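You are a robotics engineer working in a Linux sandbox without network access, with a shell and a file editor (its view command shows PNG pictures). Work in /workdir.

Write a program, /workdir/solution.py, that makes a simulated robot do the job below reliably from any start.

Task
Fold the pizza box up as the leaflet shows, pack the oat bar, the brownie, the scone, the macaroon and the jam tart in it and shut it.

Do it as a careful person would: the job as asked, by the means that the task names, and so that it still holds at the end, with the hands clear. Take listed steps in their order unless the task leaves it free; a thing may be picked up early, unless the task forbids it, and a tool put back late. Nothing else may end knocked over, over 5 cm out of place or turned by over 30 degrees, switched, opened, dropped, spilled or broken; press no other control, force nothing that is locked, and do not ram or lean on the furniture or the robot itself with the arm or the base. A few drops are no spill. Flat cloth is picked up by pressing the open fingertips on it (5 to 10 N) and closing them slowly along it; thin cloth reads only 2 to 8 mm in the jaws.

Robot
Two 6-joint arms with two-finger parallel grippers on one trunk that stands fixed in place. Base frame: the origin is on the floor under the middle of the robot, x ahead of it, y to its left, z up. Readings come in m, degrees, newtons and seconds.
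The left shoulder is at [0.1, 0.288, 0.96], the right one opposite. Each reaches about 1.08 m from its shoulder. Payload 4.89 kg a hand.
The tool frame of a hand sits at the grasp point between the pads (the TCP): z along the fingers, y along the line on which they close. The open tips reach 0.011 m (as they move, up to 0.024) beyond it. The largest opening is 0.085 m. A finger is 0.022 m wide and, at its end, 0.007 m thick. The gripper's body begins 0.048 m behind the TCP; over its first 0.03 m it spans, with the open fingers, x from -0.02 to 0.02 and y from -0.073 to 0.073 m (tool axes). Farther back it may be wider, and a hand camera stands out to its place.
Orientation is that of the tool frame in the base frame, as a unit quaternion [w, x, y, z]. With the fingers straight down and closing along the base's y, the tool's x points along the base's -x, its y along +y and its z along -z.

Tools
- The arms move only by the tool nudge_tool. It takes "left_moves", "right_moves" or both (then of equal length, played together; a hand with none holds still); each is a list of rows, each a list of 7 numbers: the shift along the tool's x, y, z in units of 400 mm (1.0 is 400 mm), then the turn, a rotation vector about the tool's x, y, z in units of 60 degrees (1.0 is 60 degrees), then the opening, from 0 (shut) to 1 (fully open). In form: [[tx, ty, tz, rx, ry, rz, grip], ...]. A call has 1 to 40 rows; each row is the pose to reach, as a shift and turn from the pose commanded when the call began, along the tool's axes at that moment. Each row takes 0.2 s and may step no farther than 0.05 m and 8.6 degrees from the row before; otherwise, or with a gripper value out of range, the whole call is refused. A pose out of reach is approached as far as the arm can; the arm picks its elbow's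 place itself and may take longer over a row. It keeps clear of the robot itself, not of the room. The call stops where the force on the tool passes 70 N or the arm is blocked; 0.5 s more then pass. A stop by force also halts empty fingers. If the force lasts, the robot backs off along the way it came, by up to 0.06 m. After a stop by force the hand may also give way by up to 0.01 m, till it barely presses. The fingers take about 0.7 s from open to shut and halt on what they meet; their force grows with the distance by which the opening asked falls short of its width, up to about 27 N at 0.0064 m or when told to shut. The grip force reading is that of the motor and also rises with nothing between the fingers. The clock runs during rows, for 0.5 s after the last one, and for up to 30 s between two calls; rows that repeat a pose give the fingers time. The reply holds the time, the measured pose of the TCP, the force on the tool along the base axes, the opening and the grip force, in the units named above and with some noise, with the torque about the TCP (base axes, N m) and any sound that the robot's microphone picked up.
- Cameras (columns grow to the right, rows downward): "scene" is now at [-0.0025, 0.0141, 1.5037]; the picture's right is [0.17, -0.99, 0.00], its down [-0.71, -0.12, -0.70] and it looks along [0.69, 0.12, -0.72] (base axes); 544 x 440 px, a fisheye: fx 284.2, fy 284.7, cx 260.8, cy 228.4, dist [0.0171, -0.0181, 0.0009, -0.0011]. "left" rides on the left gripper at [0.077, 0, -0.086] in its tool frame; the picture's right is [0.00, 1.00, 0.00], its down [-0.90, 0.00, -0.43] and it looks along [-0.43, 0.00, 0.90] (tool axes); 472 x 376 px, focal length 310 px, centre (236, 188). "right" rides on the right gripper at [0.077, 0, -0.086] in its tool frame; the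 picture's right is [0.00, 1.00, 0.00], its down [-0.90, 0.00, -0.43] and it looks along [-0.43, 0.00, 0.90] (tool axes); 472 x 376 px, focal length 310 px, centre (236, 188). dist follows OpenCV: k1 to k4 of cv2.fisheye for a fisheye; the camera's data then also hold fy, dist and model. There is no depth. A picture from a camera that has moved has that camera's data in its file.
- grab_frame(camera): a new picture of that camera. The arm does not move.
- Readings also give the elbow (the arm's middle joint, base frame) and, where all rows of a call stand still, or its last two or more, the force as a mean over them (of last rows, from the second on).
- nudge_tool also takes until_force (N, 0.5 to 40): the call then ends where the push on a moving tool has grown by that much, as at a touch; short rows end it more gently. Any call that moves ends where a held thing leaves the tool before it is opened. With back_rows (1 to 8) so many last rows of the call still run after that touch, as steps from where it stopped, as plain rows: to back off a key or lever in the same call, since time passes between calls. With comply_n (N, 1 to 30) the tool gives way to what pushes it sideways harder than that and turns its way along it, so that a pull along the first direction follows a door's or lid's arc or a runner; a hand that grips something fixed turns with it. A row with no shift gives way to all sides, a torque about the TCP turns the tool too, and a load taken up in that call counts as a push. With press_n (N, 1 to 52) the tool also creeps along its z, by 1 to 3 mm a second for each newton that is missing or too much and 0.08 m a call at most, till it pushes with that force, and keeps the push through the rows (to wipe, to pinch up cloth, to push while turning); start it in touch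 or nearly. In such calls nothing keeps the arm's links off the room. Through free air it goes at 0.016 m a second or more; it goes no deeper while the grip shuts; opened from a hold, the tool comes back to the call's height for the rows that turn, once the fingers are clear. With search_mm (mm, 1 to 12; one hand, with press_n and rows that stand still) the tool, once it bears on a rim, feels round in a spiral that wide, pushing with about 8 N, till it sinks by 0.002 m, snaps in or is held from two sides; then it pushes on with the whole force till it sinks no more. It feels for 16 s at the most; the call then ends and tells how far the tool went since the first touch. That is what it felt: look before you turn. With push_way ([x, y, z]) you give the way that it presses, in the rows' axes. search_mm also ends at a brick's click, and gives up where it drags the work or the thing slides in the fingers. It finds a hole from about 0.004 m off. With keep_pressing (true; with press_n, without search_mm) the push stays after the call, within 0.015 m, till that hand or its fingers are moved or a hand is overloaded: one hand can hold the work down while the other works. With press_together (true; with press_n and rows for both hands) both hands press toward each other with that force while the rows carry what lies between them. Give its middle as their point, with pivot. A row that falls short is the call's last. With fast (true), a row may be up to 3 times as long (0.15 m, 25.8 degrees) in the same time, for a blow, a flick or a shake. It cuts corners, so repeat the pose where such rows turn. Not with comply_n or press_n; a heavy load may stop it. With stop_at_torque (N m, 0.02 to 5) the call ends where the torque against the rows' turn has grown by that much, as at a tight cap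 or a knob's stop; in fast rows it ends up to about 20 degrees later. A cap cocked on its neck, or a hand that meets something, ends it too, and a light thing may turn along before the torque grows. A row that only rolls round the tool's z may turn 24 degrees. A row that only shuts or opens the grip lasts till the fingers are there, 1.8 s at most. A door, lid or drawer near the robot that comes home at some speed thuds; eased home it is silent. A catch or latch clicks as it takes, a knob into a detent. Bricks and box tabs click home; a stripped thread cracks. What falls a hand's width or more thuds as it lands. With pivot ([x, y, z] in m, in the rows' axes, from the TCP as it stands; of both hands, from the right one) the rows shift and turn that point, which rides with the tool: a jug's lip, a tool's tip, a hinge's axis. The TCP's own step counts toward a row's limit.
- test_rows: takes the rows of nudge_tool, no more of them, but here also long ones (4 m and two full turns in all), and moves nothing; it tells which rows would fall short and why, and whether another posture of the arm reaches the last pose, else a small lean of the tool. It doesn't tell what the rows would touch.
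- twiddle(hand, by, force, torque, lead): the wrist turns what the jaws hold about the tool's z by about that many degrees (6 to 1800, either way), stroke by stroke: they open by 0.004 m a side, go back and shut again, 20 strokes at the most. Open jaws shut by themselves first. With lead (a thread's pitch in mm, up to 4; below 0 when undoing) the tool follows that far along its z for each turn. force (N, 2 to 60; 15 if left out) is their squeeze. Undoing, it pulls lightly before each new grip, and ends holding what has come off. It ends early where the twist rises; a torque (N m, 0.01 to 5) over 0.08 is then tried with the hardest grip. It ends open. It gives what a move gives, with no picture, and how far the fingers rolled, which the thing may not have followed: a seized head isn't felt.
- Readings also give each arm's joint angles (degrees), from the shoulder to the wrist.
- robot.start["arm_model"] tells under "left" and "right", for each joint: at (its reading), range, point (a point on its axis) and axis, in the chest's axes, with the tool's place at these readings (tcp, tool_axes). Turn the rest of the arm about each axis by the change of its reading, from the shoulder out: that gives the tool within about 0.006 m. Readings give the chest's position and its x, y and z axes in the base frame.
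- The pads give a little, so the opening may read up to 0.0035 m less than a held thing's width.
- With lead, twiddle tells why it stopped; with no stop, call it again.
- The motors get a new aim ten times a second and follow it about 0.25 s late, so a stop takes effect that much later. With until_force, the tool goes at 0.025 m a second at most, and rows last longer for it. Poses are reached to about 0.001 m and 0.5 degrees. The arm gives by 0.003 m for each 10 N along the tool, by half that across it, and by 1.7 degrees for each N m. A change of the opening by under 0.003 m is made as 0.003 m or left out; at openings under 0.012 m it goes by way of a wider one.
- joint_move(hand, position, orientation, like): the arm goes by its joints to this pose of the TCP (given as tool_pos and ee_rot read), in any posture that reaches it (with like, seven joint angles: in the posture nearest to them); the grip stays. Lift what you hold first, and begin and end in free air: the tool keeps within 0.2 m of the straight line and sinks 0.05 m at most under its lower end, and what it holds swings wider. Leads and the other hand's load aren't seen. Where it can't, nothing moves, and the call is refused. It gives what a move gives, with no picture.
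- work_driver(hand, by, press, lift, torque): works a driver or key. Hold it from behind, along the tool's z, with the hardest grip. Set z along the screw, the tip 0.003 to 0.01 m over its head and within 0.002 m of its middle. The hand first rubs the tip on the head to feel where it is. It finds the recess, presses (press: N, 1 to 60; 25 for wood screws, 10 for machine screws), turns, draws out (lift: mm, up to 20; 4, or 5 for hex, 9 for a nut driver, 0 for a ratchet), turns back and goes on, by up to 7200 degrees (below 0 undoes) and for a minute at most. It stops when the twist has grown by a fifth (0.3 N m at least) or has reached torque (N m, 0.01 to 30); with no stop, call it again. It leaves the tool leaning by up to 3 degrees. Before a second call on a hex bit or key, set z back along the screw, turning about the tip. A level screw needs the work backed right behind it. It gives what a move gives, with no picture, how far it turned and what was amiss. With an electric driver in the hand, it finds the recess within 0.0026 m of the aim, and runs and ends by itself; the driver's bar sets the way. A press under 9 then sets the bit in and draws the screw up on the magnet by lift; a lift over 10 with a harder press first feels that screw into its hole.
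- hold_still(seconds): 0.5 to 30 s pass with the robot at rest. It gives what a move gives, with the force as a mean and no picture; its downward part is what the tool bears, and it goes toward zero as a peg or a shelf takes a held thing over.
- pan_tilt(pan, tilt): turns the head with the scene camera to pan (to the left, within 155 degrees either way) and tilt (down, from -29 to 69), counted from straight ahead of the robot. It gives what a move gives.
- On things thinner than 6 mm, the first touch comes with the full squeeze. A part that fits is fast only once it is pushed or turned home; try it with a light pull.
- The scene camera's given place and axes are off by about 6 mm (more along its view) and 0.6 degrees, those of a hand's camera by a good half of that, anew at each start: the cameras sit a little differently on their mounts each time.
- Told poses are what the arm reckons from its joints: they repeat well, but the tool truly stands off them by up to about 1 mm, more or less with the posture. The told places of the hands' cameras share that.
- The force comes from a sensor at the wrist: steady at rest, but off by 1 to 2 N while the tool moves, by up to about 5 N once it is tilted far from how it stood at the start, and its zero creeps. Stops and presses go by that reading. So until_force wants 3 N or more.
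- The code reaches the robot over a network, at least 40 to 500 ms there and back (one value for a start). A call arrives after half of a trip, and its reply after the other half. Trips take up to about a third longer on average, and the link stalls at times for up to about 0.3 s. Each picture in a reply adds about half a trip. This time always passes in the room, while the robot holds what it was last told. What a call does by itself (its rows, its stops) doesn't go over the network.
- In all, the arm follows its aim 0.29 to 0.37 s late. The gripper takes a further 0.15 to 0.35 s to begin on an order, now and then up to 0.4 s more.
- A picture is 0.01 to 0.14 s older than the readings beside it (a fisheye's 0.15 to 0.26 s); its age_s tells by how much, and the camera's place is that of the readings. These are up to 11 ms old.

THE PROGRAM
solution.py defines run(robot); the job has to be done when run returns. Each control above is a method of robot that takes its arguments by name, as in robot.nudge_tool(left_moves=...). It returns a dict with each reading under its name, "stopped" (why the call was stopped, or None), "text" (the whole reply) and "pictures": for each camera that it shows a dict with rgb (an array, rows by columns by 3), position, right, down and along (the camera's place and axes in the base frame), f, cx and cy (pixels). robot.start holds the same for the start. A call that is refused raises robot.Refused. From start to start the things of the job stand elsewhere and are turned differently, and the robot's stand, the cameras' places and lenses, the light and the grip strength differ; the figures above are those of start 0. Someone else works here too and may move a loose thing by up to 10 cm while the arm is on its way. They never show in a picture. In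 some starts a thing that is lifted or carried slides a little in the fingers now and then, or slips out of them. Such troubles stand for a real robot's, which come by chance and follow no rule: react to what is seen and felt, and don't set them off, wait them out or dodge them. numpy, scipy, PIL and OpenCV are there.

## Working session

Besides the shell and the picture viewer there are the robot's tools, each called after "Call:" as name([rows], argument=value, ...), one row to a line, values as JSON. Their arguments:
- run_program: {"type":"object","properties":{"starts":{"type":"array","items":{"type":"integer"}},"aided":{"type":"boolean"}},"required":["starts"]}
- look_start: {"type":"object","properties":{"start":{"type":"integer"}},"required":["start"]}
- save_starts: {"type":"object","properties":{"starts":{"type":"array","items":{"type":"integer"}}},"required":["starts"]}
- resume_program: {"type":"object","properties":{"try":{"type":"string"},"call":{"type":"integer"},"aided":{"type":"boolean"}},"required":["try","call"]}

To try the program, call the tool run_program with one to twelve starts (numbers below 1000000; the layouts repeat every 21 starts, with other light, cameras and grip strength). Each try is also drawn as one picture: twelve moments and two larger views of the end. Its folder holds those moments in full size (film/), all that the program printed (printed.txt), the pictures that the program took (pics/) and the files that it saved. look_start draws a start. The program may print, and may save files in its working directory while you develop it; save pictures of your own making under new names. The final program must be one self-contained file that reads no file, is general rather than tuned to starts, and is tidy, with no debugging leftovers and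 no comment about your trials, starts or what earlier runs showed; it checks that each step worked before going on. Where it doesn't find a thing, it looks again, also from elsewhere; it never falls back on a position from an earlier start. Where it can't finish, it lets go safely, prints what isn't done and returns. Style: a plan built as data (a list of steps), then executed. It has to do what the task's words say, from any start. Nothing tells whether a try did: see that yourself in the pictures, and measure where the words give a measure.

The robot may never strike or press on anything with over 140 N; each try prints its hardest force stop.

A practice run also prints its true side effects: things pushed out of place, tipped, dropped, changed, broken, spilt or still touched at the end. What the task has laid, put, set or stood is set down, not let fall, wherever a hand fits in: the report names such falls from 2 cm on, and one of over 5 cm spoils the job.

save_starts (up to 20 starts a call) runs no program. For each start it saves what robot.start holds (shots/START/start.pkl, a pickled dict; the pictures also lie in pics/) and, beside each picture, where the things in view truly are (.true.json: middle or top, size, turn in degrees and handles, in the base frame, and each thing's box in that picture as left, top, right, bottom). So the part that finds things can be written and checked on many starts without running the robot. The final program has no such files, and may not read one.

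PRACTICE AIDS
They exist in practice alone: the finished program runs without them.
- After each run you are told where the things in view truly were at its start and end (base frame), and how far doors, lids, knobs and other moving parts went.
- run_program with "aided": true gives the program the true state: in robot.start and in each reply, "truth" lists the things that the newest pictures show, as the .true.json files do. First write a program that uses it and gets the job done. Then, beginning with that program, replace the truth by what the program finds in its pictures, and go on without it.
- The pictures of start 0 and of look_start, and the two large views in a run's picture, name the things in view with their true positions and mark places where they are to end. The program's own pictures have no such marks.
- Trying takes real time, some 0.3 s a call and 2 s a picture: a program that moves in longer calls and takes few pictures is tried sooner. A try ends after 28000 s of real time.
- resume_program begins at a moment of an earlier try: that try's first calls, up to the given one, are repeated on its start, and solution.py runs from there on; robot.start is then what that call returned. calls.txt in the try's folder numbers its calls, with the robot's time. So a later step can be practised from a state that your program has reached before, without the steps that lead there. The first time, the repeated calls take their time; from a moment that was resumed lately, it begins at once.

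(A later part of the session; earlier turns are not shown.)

Call:
run_program(starts=[371,392,413,360,373,377,363,365,366,368,369,372], aided=true)

```text
start 371: the program ran to its end; ended at 1959 s after 741 calls; force stops 0; side effects: none; picture: runs/056_start371/film.png
truly, at the start (base frame, m): pizza box middle [0.574, -0.533, 0.741], turned 137.0 degrees; oat bar middle [0.806, -0.198, 0.76], turned 67.0 degrees; pizza box inside top [0.573, -0.534, 0.743], turned 137.0 degrees; brownie middle [0.774, -0.293, 0.762], turned -13.0 degrees; scone middle [0.897, -0.19, 0.763], turned 1.0 degrees; macaroon middle [0.871, -0.274, 0.763], turned -109.0 degrees; jam tart middle [0.841, -0.356, 0.76], turned -109.0 degrees; leaflet middle [0.69, -0.7, 0.888], turned -135.0 degrees; pizza box back wall middle [0.491, -0.622, 0.741], turned to -0.0 degrees (shut 90.0, open 0.0); pizza box right back ear middle [0.407, -0.542, 0.741], turned to 0.0 degrees (shut 90.0, open 0.0); pizza box right side middle [0.489, -0.453, 0.741], turned to 0.0 degrees (shut 90.0, open 0.0); pizza box left back ear middle [0.576, -0.701, 0.741], turned to 0.0 degrees (shut 90.0, open 0.0); pizza box left side middle [0.66, -0.613, 0.741], turned to 0.0 degrees (shut 90.0, open 0.0); pizza box lid middle [0.411, -0.707, 0.741], turned to 0.0 degrees (shut 90.0, open 0.0); pizza box right lid wing middle [0.331, -0.636, 0.741], turned to 0.0 degrees (shut 90.0, open 0.0); pizza box left lid wing middle [0.487, -0.782, 0.741], turned to 0.0 degrees (shut 90.0, open 0.0)
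truly, at the end (base frame, m): pizza box back wall middle [0.496, -0.472, 0.767], turned to 90.0 degrees (shut 90.0, open 0.0); leaflet middle [0.691, -0.701, 0.888], turned -135.0 degrees; pizza box lid middle [0.56, -0.407, 0.788], turned to 92.0 degrees (shut 90.0, open 0.0)
truly, parts that move: pizza box back wall turns from 90 (shut) to 0 (open) degrees: -0 at the start, -0.2 to 90.5 on the way, 90 at the end; pizza box right back ear turns from 90 (shut) to 0 (open) degrees: 0 at the start, -6.8 to 151.5 on the way, 90.1 at the end; pizza box right side turns from 90 (shut) to 0 (open) degrees: 0 at the start, 0 to 137.9 on the way, 89.4 at the end; pizza box left back ear turns from 90 (shut) to 0 (open) degrees: 0 at the start, -5.3 to 152.5 on the way, 90.1 at the end; pizza box left side turns from 90 (shut) to 0 (open) degrees: 0 at the start, 0 to 137.1 on the way, 89.4 at the end; pizza box lid turns from 90 (shut) to 0 (open) degrees: 0 at the start, -1.3 to 92 on the way, 92 at the end; pizza box right lid wing turns from 90 (shut) to 0 (open) degrees: 0 at the start, -0.2 to 150.1 on the way, 89.1 at the end; pizza box left lid wing turns from 90 (shut) to 0 (open) degrees: 0 at the start, 0 to 156 on the way, 92.9 at the end
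roll the front wall over its ears and lock it: the inner wall did not roll over
fold the far wing up: the far wing did not come up with the finger
The box is folded, packed and shut.

start 392: the program ran to its end; ended at 1514 s after 644 calls; force stops 0; side effects: none; picture: runs/056_start392/film.png
truly, at the start (base frame, m): pizza box middle [0.574, -0.533, 0.741], turned 137.0 degrees; oat bar middle [0.806, -0.198, 0.76], turned 67.0 degrees; pizza box inside top [0.573, -0.534, 0.743], turned 137.0 degrees; brownie middle [0.774, -0.293, 0.762], turned -13.0 degrees; scone middle [0.897, -0.19, 0.763], turned 1.0 degrees; macaroon middle [0.871, -0.274, 0.763], turned -109.0 degrees; jam tart middle [0.841, -0.356, 0.76], turned -109.0 degrees; pizza box right side middle [0.489, -0.453, 0.741], turned to 0.0 degrees (shut 90.0, open 0.0); leaflet middle [0.69, -0.7, 0.888], turned -135.0 degrees; pizza box right back ear middle [0.407, -0.542, 0.741], turned to 0.0 degrees (shut 90.0, open 0.0); pizza box back wall middle [0.491, -0.622, 0.741], turned to -0.0 degrees (shut 90.0, open 0.0); pizza box right front ear middle [0.573, -0.364, 0.741], turned to -0.0 degrees (shut 90.0, open 0.0); pizza box front wall middle [0.658, -0.444, 0.741], turned to -0.0 degrees (shut 90.0, open 0.0); pizza box left side middle [0.66, -0.613, 0.741], turned to 0.0 degrees (shut 90.0, open 0.0); pizza box left back ear middle [0.576, -0.701, 0.741], turned to 0.0 degrees (shut 90.0, open 0.0); pizza box right lid wing middle [0.331, -0.636, 0.741], turned to 0.0 degrees (shut 90.0, open 0.0)
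truly, at the end (base frame, m): pizza box middle [0.564, -0.408, 0.741], turned 135.0 degrees; pizza box back wall middle [0.496, -0.476, 0.767], turned to 90.0 degrees (shut 90.0, open 0.0); pizza box right back ear middle [0.453, -0.429, 0.767], turned to 89.6 degrees (shut 90.0, open 0.0); leaflet middle [0.691, -0.701, 0.888], turned -135.0 degrees; pizza box lid middle [0.56, -0.411, 0.788], turned to 92.0 degrees (shut 90.0, open 0.0)
truly, parts that move: pizza box right side turns from 90 (shut) to 0 (open) degrees: 0 at the start, 0 to 138.5 on the way, 89.4 at the end; pizza box right back ear turns from 90 (shut) to 0 (open) degrees: 0 at the start, -8.1 to 150.9 on the way, 89.6 at the end; pizza box back wall turns from 90 (shut) to 0 (open) degrees: -0 at the start, -0.4 to 90.5 on the way, 90 at the end; pizza box right front ear turns from 90 (shut) to 0 (open) degrees: -0 at the start, -8.1 to 147.4 on the way, 89.6 at the end; pizza box front wall turns from 90 (shut) to 0 (open) degrees: -0 at the start, -0.1 to 93 on the way, 89.5 at the end; pizza box left side turns from 90 (shut) to 0 (open) degrees: 0 at the start, 0 to 137.6 on the way, 89.4 at the end; pizza box left back ear turns from 90 (shut) to 0 (open) degrees: 0 at the start, -6.2 to 152.3 on the way, 90.2 at the end; pizza box right lid wing turns from 90 (shut) to 0 (open) degrees: 0 at the start, 0 to 154.2 on the way, 91.6 at the end
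The box is folded, packed and shut.

start 413: the program ran to its end; ended at 1505 s after 639 calls; force stops 0; side effects: none; picture: runs/056_start413/film.png
truly, at the start (base frame, m): pizza box middle [0.574, -0.533, 0.741], turned 137.0 degrees; oat bar middle [0.806, -0.198, 0.76], turned 67.0 degrees; pizza box inside top [0.573, -0.534, 0.743], turned 137.0 degrees; brownie middle [0.774, -0.293, 0.762], turned -13.0 degrees; scone middle [0.897, -0.19, 0.763], turned 1.0 degrees; macaroon middle [0.871, -0.274, 0.763], turned -109.0 degrees; jam tart middle [0.841, -0.356, 0.76], turned -109.0 degrees; leaflet middle [0.69, -0.7, 0.888], turned -135.0 degrees; pizza box back wall middle [0.491, -0.622, 0.741], turned to -0.0 degrees (shut 90.0, open 0.0); pizza box right back ear middle [0.407, -0.542, 0.741], turned to 0.0 degrees (shut 90.0, open 0.0); pizza box right side middle [0.489, -0.453, 0.741], turned to 0.0 degrees (shut 90.0, open 0.0); pizza box left back ear middle [0.576, -0.701, 0.741], turned to 0.0 degrees (shut 90.0, open 0.0); pizza box lid middle [0.411, -0.707, 0.741], turned to 0.0 degrees (shut 90.0, open 0.0); pizza box right lid wing middle [0.331, -0.636, 0.741], turned to 0.0 degrees (shut 90.0, open 0.0); pizza box left side middle [0.66, -0.613, 0.741], turned to 0.0 degrees (shut 90.0, open 0.0); pizza box left lid wing middle [0.487, -0.782, 0.741], turned to 0.0 degrees (shut 90.0, open 0.0)
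truly, at the end (base frame, m): pizza box middle [0.565, -0.408, 0.741], turned 136.0 degrees; pizza box back wall middle [0.497, -0.477, 0.767], turned to 89.9 degrees (shut 90.0, open 0.0); leaflet middle [0.691, -0.701, 0.888], turned -135.0 degrees; pizza box lid middle [0.561, -0.412, 0.788], turned to 92.2 degrees (shut 90.0, open 0.0)
truly, parts that move: pizza box back wall turns from 90 (shut) to 0 (open) degrees: -0 at the start, -0.1 to 90.5 on the way, 89.9 at the end; pizza box right back ear turns from 90 (shut) to 0 (open) degrees: 0 at the start, -9 to 151.3 on the way, 89.6 at the end; pizza box right side turns from 90 (shut) to 0 (open) degrees: 0 at the start, 0 to 138.9 on the way, 89.4 at the end; pizza box left back ear turns from 90 (shut) to 0 (open) degrees: 0 at the start, -6.7 to 152.5 on the way, 90.3 at the end; pizza box lid turns from 90 (shut) to 0 (open) degrees: 0 at the start, -1.1 to 92.2 on the way, 92.2 at the end; pizza box right lid wing turns from 90 (shut) to 0 (open) degrees: 0 at the start, -2 to 153.8 on the way, 91.4 at the end; pizza box left side turns from 90 (shut) to 0 (open) degrees: 0 at the start, 0 to 137.8 on the way, 89.4 at the end; pizza box left lid wing turns from 90 (shut) to 0 (open) degrees: 0 at the start, 0 to 156.6 on the way, 88.9 at the end
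pack the macaroon: the macaroon is not between the fingers
The box is folded, packed and shut.

start 360: the program ran to its end; ended at 1618 s after 644 calls; force stops 0; side effects: none; picture: runs/056_start360/film.png
truly, at the start (base frame, m): pizza box middle [0.628, -0.379, 0.741], turned 150.0 degrees; oat bar middle [0.933, -0.173, 0.76], turned -137.0 degrees; pizza box inside top [0.627, -0.38, 0.743], turned 150.0 degrees; brownie middle [1.001, -0.1, 0.762], turned 143.0 degrees; scone middle [0.847, -0.145, 0.763], turned 157.0 degrees; macaroon middle [0.904, -0.078, 0.763], turned 47.0 degrees; jam tart middle [0.965, -0.015, 0.76], turned 47.0 degrees; pizza box right back ear middle [0.466, -0.426, 0.741], turned to 0.0 degrees (shut 90.0, open 0.0); pizza box right side middle [0.527, -0.321, 0.741], turned to 0.0 degrees (shut 90.0, open 0.0); pizza box back wall middle [0.567, -0.484, 0.741], turned to -0.0 degrees (shut 90.0, open 0.0); pizza box right lid wing middle [0.415, -0.535, 0.741], turned to 0.0 degrees (shut 90.0, open 0.0); pizza box right front ear middle [0.588, -0.215, 0.741], turned to -0.0 degrees (shut 90.0, open 0.0); pizza box lid middle [0.509, -0.585, 0.741], turned to 0.0 degrees (shut 90.0, open 0.0); pizza box front wall middle [0.689, -0.273, 0.741], turned to -0.0 degrees (shut 90.0, open 0.0); pizza box left back ear middle [0.668, -0.542, 0.741], turned to 0.0 degrees (shut 90.0, open 0.0); pizza box wall top middle [0.703, -0.249, 0.741], turned to -0.0 degrees (shut 90.0, open 0.0)
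truly, at the end (base frame, m): 
truly, parts that move: pizza box right back ear turns from 90 (shut) to 0 (open) degrees: 0 at the start, -6.9 to 153.1 on the way, 89.8 at the end; pizza box right side turns from 90 (shut) to 0 (open) degrees: 0 at the start, 0 to 137.9 on the way, 89.5 at the end; pizza box back wall turns from 90 (shut) to 0 (open) degrees: -0 at the start, -0.3 to 90.5 on the way, 89.7 at the end; pizza box right lid wing turns from 90 (shut) to 0 (open) degrees: 0 at the start, -2.2 to 151.3 on the way, 89.9 at the end; pizza box right front ear turns from 90 (shut) to 0 (open) degrees: -0 at the start, -6.9 to 146.8 on the way, 89.6 at the end; pizza box lid turns from 90 (shut) to 0 (open) degrees: 0 at the start, -1.1 to 92.4 on the way, 92.4 at the end; pizza box front wall turns from 90 (shut) to 0 (open) degrees: -0 at the start, -0.1 to 93.5 on the way, 89.5 at the end; pizza box left back ear turns from 90 (shut) to 0 (open) degrees: 0 at the start, -6.6 to 151.7 on the way, 90.1 at the end
pack the scone: the scone is not between the fingers
The box is folded, packed and shut.

start 373: the program ran to its end; ended at 1429 s after 631 calls; force stops 0; side effects: none; picture: runs/056_start373/film.png
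truly, at the start (base frame, m): pizza box middle [0.711, -0.38, 0.741], turned 134.0 degrees; oat bar middle [0.955, -0.181, 0.76], turned -125.0 degrees; pizza box inside top [0.709, -0.381, 0.743], turned 134.0 degrees; brownie middle [1.007, -0.096, 0.762], turned 155.0 degrees; scone middle [0.864, -0.171, 0.763], turned 169.0 degrees; macaroon middle [0.908, -0.094, 0.763], turned 59.0 degrees; jam tart middle [0.955, -0.02, 0.76], turned 59.0 degrees; pizza box right back ear middle [0.542, -0.379, 0.741], turned to 0.0 degrees (shut 90.0, open 0.0); pizza box back wall middle [0.622, -0.464, 0.741], turned to -0.0 degrees (shut 90.0, open 0.0); pizza box right side middle [0.63, -0.295, 0.741], turned to 0.0 degrees (shut 90.0, open 0.0); pizza box right lid wing middle [0.462, -0.469, 0.741], turned to 0.0 degrees (shut 90.0, open 0.0); pizza box lid middle [0.538, -0.544, 0.741], turned to 0.0 degrees (shut 90.0, open 0.0); leaflet middle [0.823, -0.568, 0.888], turned -135.0 degrees; pizza box left back ear middle [0.703, -0.548, 0.741], turned to 0.0 degrees (shut 90.0, open 0.0); pizza box left side middle [0.791, -0.464, 0.741], turned to 0.0 degrees (shut 90.0, open 0.0); pizza box right front ear middle [0.719, -0.211, 0.741], turned to -0.0 degrees (shut 90.0, open 0.0)
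truly, at the end (base frame, m): 
truly, parts that move: pizza box right back ear turns from 90 (shut) to 0 (open) degrees: 0 at the start, -2.3 to 152.9 on the way, 89.6 at the end; pizza box back wall turns from 90 (shut) to 0 (open) degrees: -0 at the start, -0.2 to 90.5 on the way, 89.9 at the end; pizza box right side turns from 90 (shut) to 0 (open) degrees: 0 at the start, 0 to 135.5 on the way, 89.4 at the end; pizza box right lid wing turns from 90 (shut) to 0 (open) degrees: 0 at the start, -2.1 to 150.8 on the way, 89.6 at the end; pizza box lid turns from 90 (shut) to 0 (open) degrees: 0 at the start, -1.1 to 92.1 on the way, 92.1 at the end; pizza box left back ear turns from 90 (shut) to 0 (open) degrees: 0 at the start, -5.1 to 151.9 on the way, 90.1 at the end; pizza box left side turns from 90 (shut) to 0 (open) degrees: 0 at the start, 0 to 137.1 on the way, 89.4 at the end; pizza box right front ear turns from 90 (shut) to 0 (open) degrees: -0 at the start, -2.3 to 146.7 on the way, 89.6 at the end
pack the jam tart: the jam tart is not between the fingers
The box is folded, packed and shut.

start 377: the program ran to its end; ended at 1385 s after 593 calls; force stops 0; side effects: none; picture: runs/056_start377/film.png
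truly, at the start (base frame, m): pizza box middle [0.631, -0.38, 0.741], turned 142.0 degrees; oat bar middle [0.858, -0.182, 0.76], turned 149.0 degrees; pizza box inside top [0.63, -0.381, 0.743], turned 142.0 degrees; brownie middle [0.947, -0.228, 0.762], turned 69.0 degrees; scone middle [0.862, -0.091, 0.763], turned 83.0 degrees; macaroon middle [0.942, -0.128, 0.763], turned -27.0 degrees; jam tart middle [1.019, -0.17, 0.76], turned -27.0 degrees; pizza box right back ear middle [0.464, -0.403, 0.741], turned to 0.0 degrees (shut 90.0, open 0.0); pizza box right side middle [0.539, -0.308, 0.741], turned to 0.0 degrees (shut 90.0, open 0.0); pizza box back wall middle [0.556, -0.475, 0.741], turned to -0.0 degrees (shut 90.0, open 0.0); pizza box right lid wing middle [0.398, -0.504, 0.741], turned to 0.0 degrees (shut 90.0, open 0.0); pizza box lid middle [0.484, -0.567, 0.741], turned to 0.0 degrees (shut 90.0, open 0.0); pizza box right front ear middle [0.615, -0.211, 0.741], turned to -0.0 degrees (shut 90.0, open 0.0); pizza box left back ear middle [0.648, -0.547, 0.741], turned to 0.0 degrees (shut 90.0, open 0.0); pizza box front wall middle [0.706, -0.284, 0.741], turned to -0.0 degrees (shut 90.0, open 0.0); pizza box left side middle [0.723, -0.452, 0.741], turned to 0.0 degrees (shut 90.0, open 0.0)
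truly, at the end (base frame, m): 
truly, parts that move: pizza box right back ear turns from 90 (shut) to 0 (open) degrees: 0 at the start, -6.6 to 152.7 on the way, 89.8 at the end; pizza box right side turns from 90 (shut) to 0 (open) degrees: 0 at the start, 0 to 137.8 on the way, 89.4 at the end; pizza box back wall turns from 90 (shut) to 0 (open) degrees: -0 at the start, -0.2 to 90.5 on the way, 90 at the end; pizza box right lid wing turns from 90 (shut) to 0 (open) degrees: 0 at the start, -1.9 to 153.8 on the way, 91.4 at the end; pizza box lid turns from 90 (shut) to 0 (open) degrees: 0 at the start, -1.1 to 92.1 on the way, 92.1 at the end; pizza box right front ear turns from 90 (shut) to 0 (open) degrees: -0 at the start, -6.6 to 146.5 on the way, 89.6 at the end; pizza box left back ear turns from 90 (shut) to 0 (open) degrees: 0 at the start, -7.1 to 151 on the way, 90.1 at the end; pizza box front wall turns from 90 (shut) to 0 (open) degrees: -0 at the start, -0.1 to 93 on the way, 89.5 at the end
The box is folded, packed and shut.

start 363: the program ran to its end; ended at 1468 s after 620 calls; force stops 0; side effects: none; picture: runs/056_start363/film.png
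truly, at the start (base frame, m): pizza box middle [0.774, 0.055, 0.741], turned 178.0 degrees; oat bar middle [0.85, 0.407, 0.76], turned -146.0 degrees; pizza box inside top [0.774, 0.053, 0.743], turned 178.0 degrees; brownie middle [0.928, 0.47, 0.762], turned 134.0 degrees; scone middle [0.768, 0.449, 0.763], turned 148.0 degrees; macaroon middle [0.835, 0.506, 0.763], turned 38.0 degrees; jam tart middle [0.905, 0.559, 0.76], turned 38.0 degrees; pizza box right back ear middle [0.652, -0.061, 0.741], turned to 0.0 degrees (shut 90.0, open 0.0); pizza box right side middle [0.657, 0.06, 0.741], turned to 0.0 degrees (shut 90.0, open 0.0); pizza box right lid wing middle [0.657, -0.182, 0.741], turned to 0.0 degrees (shut 90.0, open 0.0); pizza box back wall middle [0.769, -0.067, 0.741], turned to -0.0 degrees (shut 90.0, open 0.0); pizza box right front ear middle [0.663, 0.182, 0.741], turned to -0.0 degrees (shut 90.0, open 0.0); pizza box lid middle [0.764, -0.183, 0.741], turned to 0.0 degrees (shut 90.0, open 0.0); pizza box front wall middle [0.779, 0.177, 0.741], turned to -0.0 degrees (shut 90.0, open 0.0); pizza box wall top middle [0.781, 0.205, 0.741], turned to -0.0 degrees (shut 90.0, open 0.0); pizza box left back ear middle [0.885, -0.071, 0.741], turned to 0.0 degrees (shut 90.0, open 0.0)
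truly, at the end (base frame, m): pizza box middle [0.686, 0.129, 0.741], turned 180.0 degrees; pizza box wall top middle [0.687, 0.222, 0.792], turned to 84.7 degrees (shut 90.0, open 0.0); pizza box front wall middle [0.687, 0.225, 0.767], turned to 89.4 degrees (shut 90.0, open 0.0); pizza box inner wall middle [0.687, 0.218, 0.768], turned to 94.5 degrees (shut 90.0, open 0.0); pizza box right side middle [0.595, 0.129, 0.767], turned to 89.4 degrees (shut 90.0, open 0.0); pizza box right lid wing middle [0.6, 0.126, 0.768], turned to 91.4 degrees (shut 90.0, open 0.0)
truly, parts that move: pizza box right back ear turns from 90 (shut) to 0 (open) degrees: 0 at the start, -5.7 to 151.9 on the way, 89.7 at the end; pizza box right side turns from 90 (shut) to 0 (open) degrees: 0 at the start, 0 to 137.4 on the way, 89.4 at the end; pizza box right lid wing turns from 90 (shut) to 0 (open) degrees: 0 at the start, -1.7 to 153.8 on the way, 91.4 at the end; pizza box back wall turns from 90 (shut) to 0 (open) degrees: -0 at the start, -0 to 90.5 on the way, 90.1 at the end; pizza box right front ear turns from 90 (shut) to 0 (open) degrees: -0 at the start, -5.8 to 147 on the way, 90.1 at the end; pizza box lid turns from 90 (shut) to 0 (open) degrees: 0 at the start, -1.1 to 92 on the way, 92 at the end; pizza box front wall turns from 90 (shut) to 0 (open) degrees: -0 at the start, -0.2 to 93 on the way, 89.4 at the end; pizza box wall top turns from 90 (shut) to 0 (open) degrees: -0 at the start, -0.1 to 90.4 on the way, 84.7 at the end
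pack the oat bar: the fingers came down on the oat bar
The box is folded, packed and shut.

start 365: the program ran to its end; ended at 1522 s after 579 calls; force stops 0; side effects: none; picture: runs/056_start365/film.png
truly, at the start (base frame, m): pizza box middle [0.749, 0.086, 0.741], turned -174.0 degrees; oat bar middle [0.867, 0.519, 0.76], turned 44.0 degrees; pizza box inside top [0.75, 0.085, 0.743], turned -174.0 degrees; brownie middle [0.8, 0.444, 0.762], turned -36.0 degrees; scone middle [0.954, 0.492, 0.763], turned -22.0 degrees; macaroon middle [0.898, 0.424, 0.763], turned -132.0 degrees; jam tart middle [0.837, 0.36, 0.76], turned -132.0 degrees; pizza box right back ear middle [0.645, -0.046, 0.741], turned to 0.0 degrees (shut 90.0, open 0.0); pizza box right lid wing middle [0.667, -0.164, 0.741], turned to 0.0 degrees (shut 90.0, open 0.0); pizza box right side middle [0.633, 0.075, 0.741], turned to 0.0 degrees (shut 90.0, open 0.0); pizza box back wall middle [0.761, -0.035, 0.741], turned to -0.0 degrees (shut 90.0, open 0.0); pizza box lid middle [0.772, -0.151, 0.741], turned to 0.0 degrees (shut 90.0, open 0.0); pizza box right front ear middle [0.622, 0.197, 0.741], turned to -0.0 degrees (shut 90.0, open 0.0); pizza box inner wall middle [0.732, 0.264, 0.741], turned to 0.0 degrees (shut 90.0, open 0.0); pizza box lid flap middle [0.783, -0.262, 0.741], turned to 0.0 degrees (shut 90.0, open 0.0); pizza box wall top middle [0.735, 0.236, 0.741], turned to -0.0 degrees (shut 90.0, open 0.0)
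truly, at the end (base frame, m): pizza box middle [0.738, 0.131, 0.741], turned 179.0 degrees; pizza box wall top middle [0.739, 0.224, 0.792], turned to 87.7 degrees (shut 90.0, open 0.0); pizza box right side middle [0.646, 0.132, 0.767], turned to 89.4 degrees (shut 90.0, open 0.0); pizza box front wall middle [0.739, 0.228, 0.767], turned to 89.4 degrees (shut 90.0, open 0.0)
truly, parts that move: pizza box right back ear turns from 90 (shut) to 0 (open) degrees: 0 at the start, -4.4 to 153 on the way, 89.9 at the end; pizza box right lid wing turns from 90 (shut) to 0 (open) degrees: 0 at the start, -1.6 to 153.4 on the way, 91.3 at the end; pizza box right side turns from 90 (shut) to 0 (open) degrees: 0 at the start, -0.1 to 136.7 on the way, 89.4 at the end; pizza box back wall turns from 90 (shut) to 0 (open) degrees: -0 at the start, -0.1 to 90.5 on the way, 90 at the end; pizza box lid turns from 90 (shut) to 0 (open) degrees: 0 at the start, -1.1 to 92.1 on the way, 92.1 at the end; pizza box right front ear turns from 90 (shut) to 0 (open) degrees: -0 at the start, -4.5 to 147.3 on the way, 89.6 at the end; pizza box inner wall turns from 90 (shut) to 0 (open) degrees: 0 at the start, 0 to 124.1 on the way, 91.4 at the end; pizza box lid flap turns from 90 (shut) to 0 (open) degrees: 0 at the start, 0 to 121.4 on the way, 88.1 at the end
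The box is folded, packed and shut.

start 366: the program ran to its end; ended at 1479 s after 597 calls; force stops 0; side effects: none; picture: runs/056_start366/film.png
truly, at the start (base frame, m): pizza box middle [0.778, 0.022, 0.741], turned 168.0 degrees; oat bar middle [0.845, 0.451, 0.76], turned 59.0 degrees; pizza box inside top [0.778, 0.02, 0.743], turned 168.0 degrees; brownie middle [0.799, 0.362, 0.762], turned -21.0 degrees; scone middle [0.936, 0.448, 0.763], turned -7.0 degrees; macaroon middle [0.899, 0.368, 0.763], turned -117.0 degrees; jam tart middle [0.857, 0.29, 0.76], turned -117.0 degrees; pizza box right back ear middle [0.639, -0.073, 0.741], turned to 0.0 degrees (shut 90.0, open 0.0); pizza box right side middle [0.664, 0.046, 0.741], turned to 0.0 degrees (shut 90.0, open 0.0); pizza box right lid wing middle [0.623, -0.193, 0.741], turned to 0.0 degrees (shut 90.0, open 0.0); pizza box back wall middle [0.753, -0.098, 0.741], turned to -0.0 degrees (shut 90.0, open 0.0); pizza box lid middle [0.728, -0.211, 0.741], turned to 0.0 degrees (shut 90.0, open 0.0); pizza box right front ear middle [0.69, 0.166, 0.741], turned to -0.0 degrees (shut 90.0, open 0.0); pizza box lid flap middle [0.705, -0.321, 0.741], turned to 0.0 degrees (shut 90.0, open 0.0); pizza box front wall middle [0.803, 0.141, 0.741], turned to -0.0 degrees (shut 90.0, open 0.0); pizza box left back ear middle [0.867, -0.121, 0.741], turned to 0.0 degrees (shut 90.0, open 0.0)
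truly, at the end (base frame, m): pizza box middle [0.739, 0.095, 0.741], turned -180.0 degrees; pizza box right side middle [0.647, 0.095, 0.767], turned to 89.5 degrees (shut 90.0, open 0.0); pizza box wall top middle [0.739, 0.189, 0.792], turned to 88.3 degrees (shut 90.0, open 0.0); pizza box right lid wing middle [0.653, 0.093, 0.768], turned to 93.6 degrees (shut 90.0, open 0.0); pizza box front wall middle [0.739, 0.192, 0.767], turned to 89.4 degrees (shut 90.0, open 0.0)
truly, parts that move: pizza box right back ear turns from 90 (shut) to 0 (open) degrees: 0 at the start, -4.9 to 153.1 on the way, 89.9 at the end; pizza box right side turns from 90 (shut) to 0 (open) degrees: 0 at the start, 0 to 136.9 on the way, 89.5 at the end; pizza box right lid wing turns from 90 (shut) to 0 (open) degrees: 0 at the start, -3.1 to 157.2 on the way, 93.6 at the end; pizza box back wall turns from 90 (shut) to 0 (open) degrees: -0 at the start, -0 to 90.5 on the way, 90 at the end; pizza box lid turns from 90 (shut) to 0 (open) degrees: 0 at the start, -1.1 to 92.1 on the way, 92.1 at the end; pizza box right front ear turns from 90 (shut) to 0 (open) degrees: -0 at the start, -4.9 to 146.5 on the way, 89.6 at the end; pizza box lid flap turns from 90 (shut) to 0 (open) degrees: 0 at the start, 0 to 120.4 on the way, 88.8 at the end; pizza box front wall turns from 90 (shut) to 0 (open) degrees: -0 at the start, -0.2 to 92.7 on the way, 89.4 at the end
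The box is folded, packed and shut.

start 368: the program ran to its end; ended at 1535 s after 628 calls; force stops 0; side effects: none; picture: runs/056_start368/film.png
truly, at the start (base frame, m): pizza box middle [0.83, -0.023, 0.741], turned 155.0 degrees; oat bar middle [0.935, 0.373, 0.76], turned -58.0 degrees; pizza box inside top [0.83, -0.024, 0.743], turned 155.0 degrees; brownie middle [0.876, 0.454, 0.762], turned -138.0 degrees; scone middle [0.89, 0.293, 0.763], turned -124.0 degrees; macaroon middle [0.836, 0.363, 0.763], turned 126.0 degrees; jam tart middle [0.786, 0.435, 0.76], turned 126.0 degrees; pizza box right back ear middle [0.673, -0.082, 0.741], turned to 0.0 degrees (shut 90.0, open 0.0); pizza box right lid wing middle [0.63, -0.195, 0.741], turned to 0.0 degrees (shut 90.0, open 0.0); pizza box right side middle [0.725, 0.027, 0.741], turned to 0.0 degrees (shut 90.0, open 0.0); pizza box back wall middle [0.778, -0.133, 0.741], turned to -0.0 degrees (shut 90.0, open 0.0); pizza box lid middle [0.728, -0.238, 0.741], turned to 0.0 degrees (shut 90.0, open 0.0); serving board middle [0.871, 0.389, 0.745], turned -144.0 degrees; pizza box lid flap middle [0.68, -0.339, 0.741], turned to 0.0 degrees (shut 90.0, open 0.0); pizza box right front ear middle [0.778, 0.138, 0.741], turned to -0.0 degrees (shut 90.0, open 0.0)
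truly, at the end (base frame, m): pizza box middle [0.786, 0.095, 0.741], turned 180.0 degrees; pizza box right side middle [0.694, 0.095, 0.767], turned to 89.5 degrees (shut 90.0, open 0.0); pizza box right lid wing middle [0.7, 0.092, 0.768], turned to 92.4 degrees (shut 90.0, open 0.0)
truly, parts that move: pizza box right back ear turns from 90 (shut) to 0 (open) degrees: 0 at the start, -4.5 to 153.2 on the way, 90 at the end; pizza box right lid wing turns from 90 (shut) to 0 (open) degrees: 0 at the start, -2.7 to 155.3 on the way, 92.4 at the end; pizza box right side turns from 90 (shut) to 0 (open) degrees: 0 at the start, 0 to 136.8 on the way, 89.5 at the end; pizza box back wall turns from 90 (shut) to 0 (open) degrees: -0 at the start, -0.2 to 90.5 on the way, 90 at the end; pizza box lid turns from 90 (shut) to 0 (open) degrees: 0 at the start, -1.4 to 92.1 on the way, 92.1 at the end; pizza box lid flap turns from 90 (shut) to 0 (open) degrees: 0 at the start, 0 to 117.6 on the way, 88.1 at the end; pizza box right front ear turns from 90 (shut) to 0 (open) degrees: -0 at the start, -4.5 to 147.1 on the way, 89.6 at the end; pizza box front wall turns from 90 (shut) to 0 (open) degrees: -0 at the start, -0.1 to 93.1 on the way, 89.4 at the end
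pack the macaroon: the macaroon is not between the fingers
The box is folded, packed and shut.

start 369: the program ran to its end; ended at 1297 s after 586 calls; force stops 0; side effects: none; picture: runs/056_start369/film.png
truly, at the start (base frame, m): pizza box middle [0.725, 0.065, 0.741], turned -165.0 degrees; oat bar middle [0.728, 0.333, 0.76], turned -164.0 degrees; pizza box inside top [0.726, 0.064, 0.743], turned -165.0 degrees; brownie middle [0.822, 0.366, 0.762], turned 116.0 degrees; scone middle [0.665, 0.398, 0.763], turned 130.0 degrees; macaroon middle [0.746, 0.43, 0.763], turned 20.0 degrees; jam tart middle [0.83, 0.458, 0.76], turned 20.0 degrees; pizza box right side middle [0.613, 0.035, 0.741], turned to 0.0 degrees (shut 90.0, open 0.0); pizza box right back ear middle [0.644, -0.082, 0.741], turned to 0.0 degrees (shut 90.0, open 0.0); pizza box right front ear middle [0.581, 0.154, 0.741], turned to -0.0 degrees (shut 90.0, open 0.0); pizza box back wall middle [0.757, -0.053, 0.741], turned to -0.0 degrees (shut 90.0, open 0.0); pizza box front wall middle [0.694, 0.183, 0.741], turned to -0.0 degrees (shut 90.0, open 0.0); pizza box wall top middle [0.687, 0.21, 0.741], turned to -0.0 degrees (shut 90.0, open 0.0); pizza box right lid wing middle [0.684, -0.196, 0.741], turned to 0.0 degrees (shut 90.0, open 0.0); pizza box inner wall middle [0.68, 0.237, 0.741], turned to 0.0 degrees (shut 90.0, open 0.0); pizza box lid middle [0.787, -0.165, 0.741], turned to 0.0 degrees (shut 90.0, open 0.0)
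truly, at the end (base frame, m): pizza box middle [0.687, 0.127, 0.741], turned 179.0 degrees; pizza box wall top middle [0.688, 0.221, 0.793], turned to 73.5 degrees (shut 90.0, open 0.0); pizza box front wall middle [0.688, 0.224, 0.767], turned to 89.7 degrees (shut 90.0, open 0.0); pizza box inner wall middle [0.688, 0.217, 0.769], turned to 105.3 degrees (shut 90.0, open 0.0); pizza box right side middle [0.595, 0.128, 0.767], turned to 89.5 degrees (shut 90.0, open 0.0); pizza box right lid wing middle [0.6, 0.126, 0.768], turned to 91.4 degrees (shut 90.0, open 0.0); serving board middle [0.761, 0.389, 0.745], turned 110.0 degrees
truly, parts that move: pizza box right side turns from 90 (shut) to 0 (open) degrees: 0 at the start, 0 to 136.1 on the way, 89.5 at the end; pizza box right back ear turns from 90 (shut) to 0 (open) degrees: 0 at the start, -3.3 to 151.2 on the way, 89.7 at the end; pizza box right front ear turns from 90 (shut) to 0 (open) degrees: -0 at the start, -3.3 to 147.2 on the way, 89.6 at the end; pizza box back wall turns from 90 (shut) to 0 (open) degrees: -0 at the start, -0.1 to 90.5 on the way, 89.7 at the end; pizza box front wall turns from 90 (shut) to 0 (open) degrees: -0 at the start, -0.2 to 94.2 on the way, 89.7 at the end; pizza box wall top turns from 90 (shut) to 0 (open) degrees: -0 at the start, -0.2 to 79.8 on the way, 73.5 at the end; pizza box right lid wing turns from 90 (shut) to 0 (open) degrees: 0 at the start, -2 to 153.7 on the way, 91.4 at the end; pizza box inner wall turns from 90 (shut) to 0 (open) degrees: 0 at the start, 0 to 122.6 on the way, 105.3 at the end
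The box is folded, packed and shut.

start 372: the program ran to its end; ended at 1380 s after 607 calls; force stops 0; side effects: none; picture: runs/056_start372/film.png
truly, at the start (base frame, m): pizza box middle [0.763, 0.099, 0.741], turned 179.0 degrees; oat bar middle [0.929, 0.438, 0.76], turned 0.0 degrees; pizza box inside top [0.763, 0.097, 0.743], turned 179.0 degrees; brownie middle [0.83, 0.431, 0.762], turned -80.0 degrees; scone middle [0.973, 0.358, 0.763], turned -66.0 degrees; macaroon middle [0.886, 0.349, 0.763], turned -176.0 degrees; jam tart middle [0.798, 0.345, 0.76], turned -176.0 degrees; pizza box right lid wing middle [0.651, -0.14, 0.741], turned to 0.0 degrees (shut 90.0, open 0.0); pizza box right back ear middle [0.644, -0.02, 0.741], turned to 0.0 degrees (shut 90.0, open 0.0); pizza box lid middle [0.758, -0.139, 0.741], turned to 0.0 degrees (shut 90.0, open 0.0); pizza box back wall middle [0.76, -0.023, 0.741], turned to -0.0 degrees (shut 90.0, open 0.0); pizza box right side middle [0.646, 0.102, 0.741], turned to 0.0 degrees (shut 90.0, open 0.0); pizza box lid flap middle [0.756, -0.251, 0.741], turned to 0.0 degrees (shut 90.0, open 0.0); pizza box left lid wing middle [0.864, -0.145, 0.741], turned to 0.0 degrees (shut 90.0, open 0.0); pizza box left back ear middle [0.877, -0.025, 0.741], turned to 0.0 degrees (shut 90.0, open 0.0); pizza box right front ear middle [0.649, 0.224, 0.741], turned to -0.0 degrees (shut 90.0, open 0.0)
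truly, at the end (base frame, m): pizza box middle [0.738, 0.131, 0.741], turned 180.0 degrees; pizza box right side middle [0.646, 0.131, 0.767], turned to 89.5 degrees (shut 90.0, open 0.0); pizza box right lid wing middle [0.652, 0.129, 0.769], turned to 92.3 degrees (shut 90.0, open 0.0); pizza box wall top middle [0.738, 0.224, 0.792], turned to 88.0 degrees (shut 90.0, open 0.0); pizza box front wall middle [0.739, 0.228, 0.767], turned to 89.4 degrees (shut 90.0, open 0.0); pizza box lid flap middle [0.738, 0.217, 0.764], turned to 88.0 degrees (shut 90.0, open 0.0); pizza box lid middle [0.738, 0.126, 0.788], turned to 92.2 degrees (shut 90.0, open 0.0)
truly, parts that move: pizza box right lid wing turns from 90 (shut) to 0 (open) degrees: 0 at the start, -1.5 to 155.2 on the way, 92.3 at the end; pizza box right back ear turns from 90 (shut) to 0 (open) degrees: 0 at the start, -6.3 to 152.8 on the way, 89.7 at the end; pizza box lid turns from 90 (shut) to 0 (open) degrees: 0 at the start, -1 to 92.2 on the way, 92.2 at the end; pizza box back wall turns from 90 (shut) to 0 (open) degrees: -0 at the start, -0 to 90.5 on the way, 89.8 at the end; pizza box right side turns from 90 (shut) to 0 (open) degrees: 0 at the start, 0 to 137.6 on the way, 89.5 at the end; pizza box lid flap turns from 90 (shut) to 0 (open) degrees: 0 at the start, 0 to 119.8 on the way, 88 at the end; pizza box left lid wing turns from 90 (shut) to 0 (open) degrees: 0 at the start, 0 to 151.8 on the way, 90.2 at the end; pizza box left back ear turns from 90 (shut) to 0 (open) degrees: 0 at the start, -5.5 to 151.9 on the way, 90 at the end
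pack the brownie: the brownie is not between the fingers
The box is folded, packed and shut.
```

```bash
cd /workdir && cat /tmp/all_out.txt | tail -30; for r in runs/056_*; do echo "$r"; grep -n '!!' $r/trace.txt; done
```

```text
lid (-35, -0.04, 30, 0.04) (0, 24, 0, 1) 25 45 1125
6 ok sim 1094 calls 719 cpu 56 looks 38 weakest [(7, 88), (8, 63), (11, 62)]
lid (-35, -0.04, 30, 0.04) (0, 24, 0, 1) 67 45 3015
7 ok sim 1069 calls 719 cpu 62 looks 38 weakest [(6, 72), (9, 58), (9, 64)]
lid (-35, -0.04, 30, 0.04) (0, 24, 0, 1) 66 45 2970
8 ok sim 1102 calls 721 cpu 60 looks 38 weakest [(10, 64), (11, 64), (12, 57)]
lid (-35, -0.04, 30, 0.04) (0, 24, 0, 1) 62 45 2790
9 ok sim 1091 calls 717 cpu 42 looks 38 weakest [(9, 65), (11, 65), (12, 48)]
lid (-35, -0.04, 30, 0.04) (0, 24, 0, 1) 56 45 2520
10 ok sim 1091 calls 719 cpu 44 looks 38 weakest [(6, 61), (8, 58), (8, 64)]
lid (-35, -0.04, 30, 0.04) (0, 24, 0, 1) 65 40 2600
11 ok sim 1115 calls 721 cpu 69 looks 38 weakest [(9, 66), (10, 56), (11, 58)]
lid (-35, -0.04, 30, 0.04) (0, 24, 0, 1) 48 45 2160
12 ok sim 1067 calls 710 cpu 65 looks 38 weakest [(7, 88), (8, 65), (8, 73)]
lid (-35, -0.04, 30, 0.04) (0, 24, 0, 1) 57 45 2565
13 ok sim 1083 calls 719 cpu 66 looks 38 weakest [(6, 59), (9, 58), (9, 64)]
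lid (0, 0, 30, 0.04) (-0.045, 24, 0, 1) 27 22 594
14 ok sim 1194 calls 773 cpu 37 looks 40 weakest [(5, 14), (9, 59), (9, 59)]
lid (-35, -0.04, 30, 0.04) (0, 24, 0, 1) 73 45 3285
15 ok sim 1098 calls 723 cpu 63 looks 38 weakest [(10, 57), (10, 65), (11, 76)]
lid (0, 0, -30, 0.04) (0, 24, 15, 1) 34 19 646
16 ok sim 1134 calls 741 cpu 38 looks 40 weakest [(3, 59), (4, 16), (7, 57)]
lid (-35, -0.04, 30, 0.04) (0, 24, 0, 1) 62 45 2790
17 ok sim 1108 calls 723 cpu 62 looks 38 weakest [(10, 65), (11, 61), (12, 57)]
lid (-35, -0.04, 30, 0.04) (0, 24, 0, 1) 56 45 2520
18 ok sim 1112 calls 723 cpu 52 looks 38 weakest [(10, 65), (11, 61), (12, 57)]
lid (-35, -0.04, 30, 0.04) (0, 24, 0, 1) 73 45 3285
19 ok sim 1124 calls 725 cpu 61 looks 38 weakest [(10, 65), (11, 52), (11, 52)]
lid (0, 0, -30, 0.04) (0, 24, 15, 1) 37 19 703
20 ok sim 1120 calls 739 cpu 40 looks 40 weakest [(4, 12), (6, 97), (8, 59)]
runs/056_start360
610:!! pack the scone: the scone is not between the fingers
835:!! The box is folded, packed and shut.
runs/056_start363
507:!! pack the oat bar: the fingers came down on the oat bar
801:!! The box is folded, packed and shut.
runs/056_start365
752:!! The box is folded, packed and shut.
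runs/056_start366
774:!! The box is folded, packed and shut.
runs/056_start368
646:!! pack the macaroon: the macaroon is not between the fingers
815:!! The box is folded, packed and shut.
runs/056_start369
762:!! The box is folded, packed and shut.
runs/056_start371
301:!! roll the front wall over its ears and lock it: the inner wall did not roll over
502:!! fold the far wing up: the far wing did not come up with the finger
937:!! The box is folded, packed and shut.
runs/056_start372
540:!! pack the brownie: the brownie is not between the fingers
790:!! The box is folded, packed and shut.
runs/056_start373
691:!! pack the jam tart: the jam tart is not between the fingers
816:!! The box is folded, packed and shut.
runs/056_start377
767:!! The box is folded, packed and shut.
runs/056_start392
819:!! The box is folded, packed and shut.
runs/056_start413
679:!! pack the macaroon: the macaroon is not between the fingers
817:!! The box is folded, packed and shut.
```

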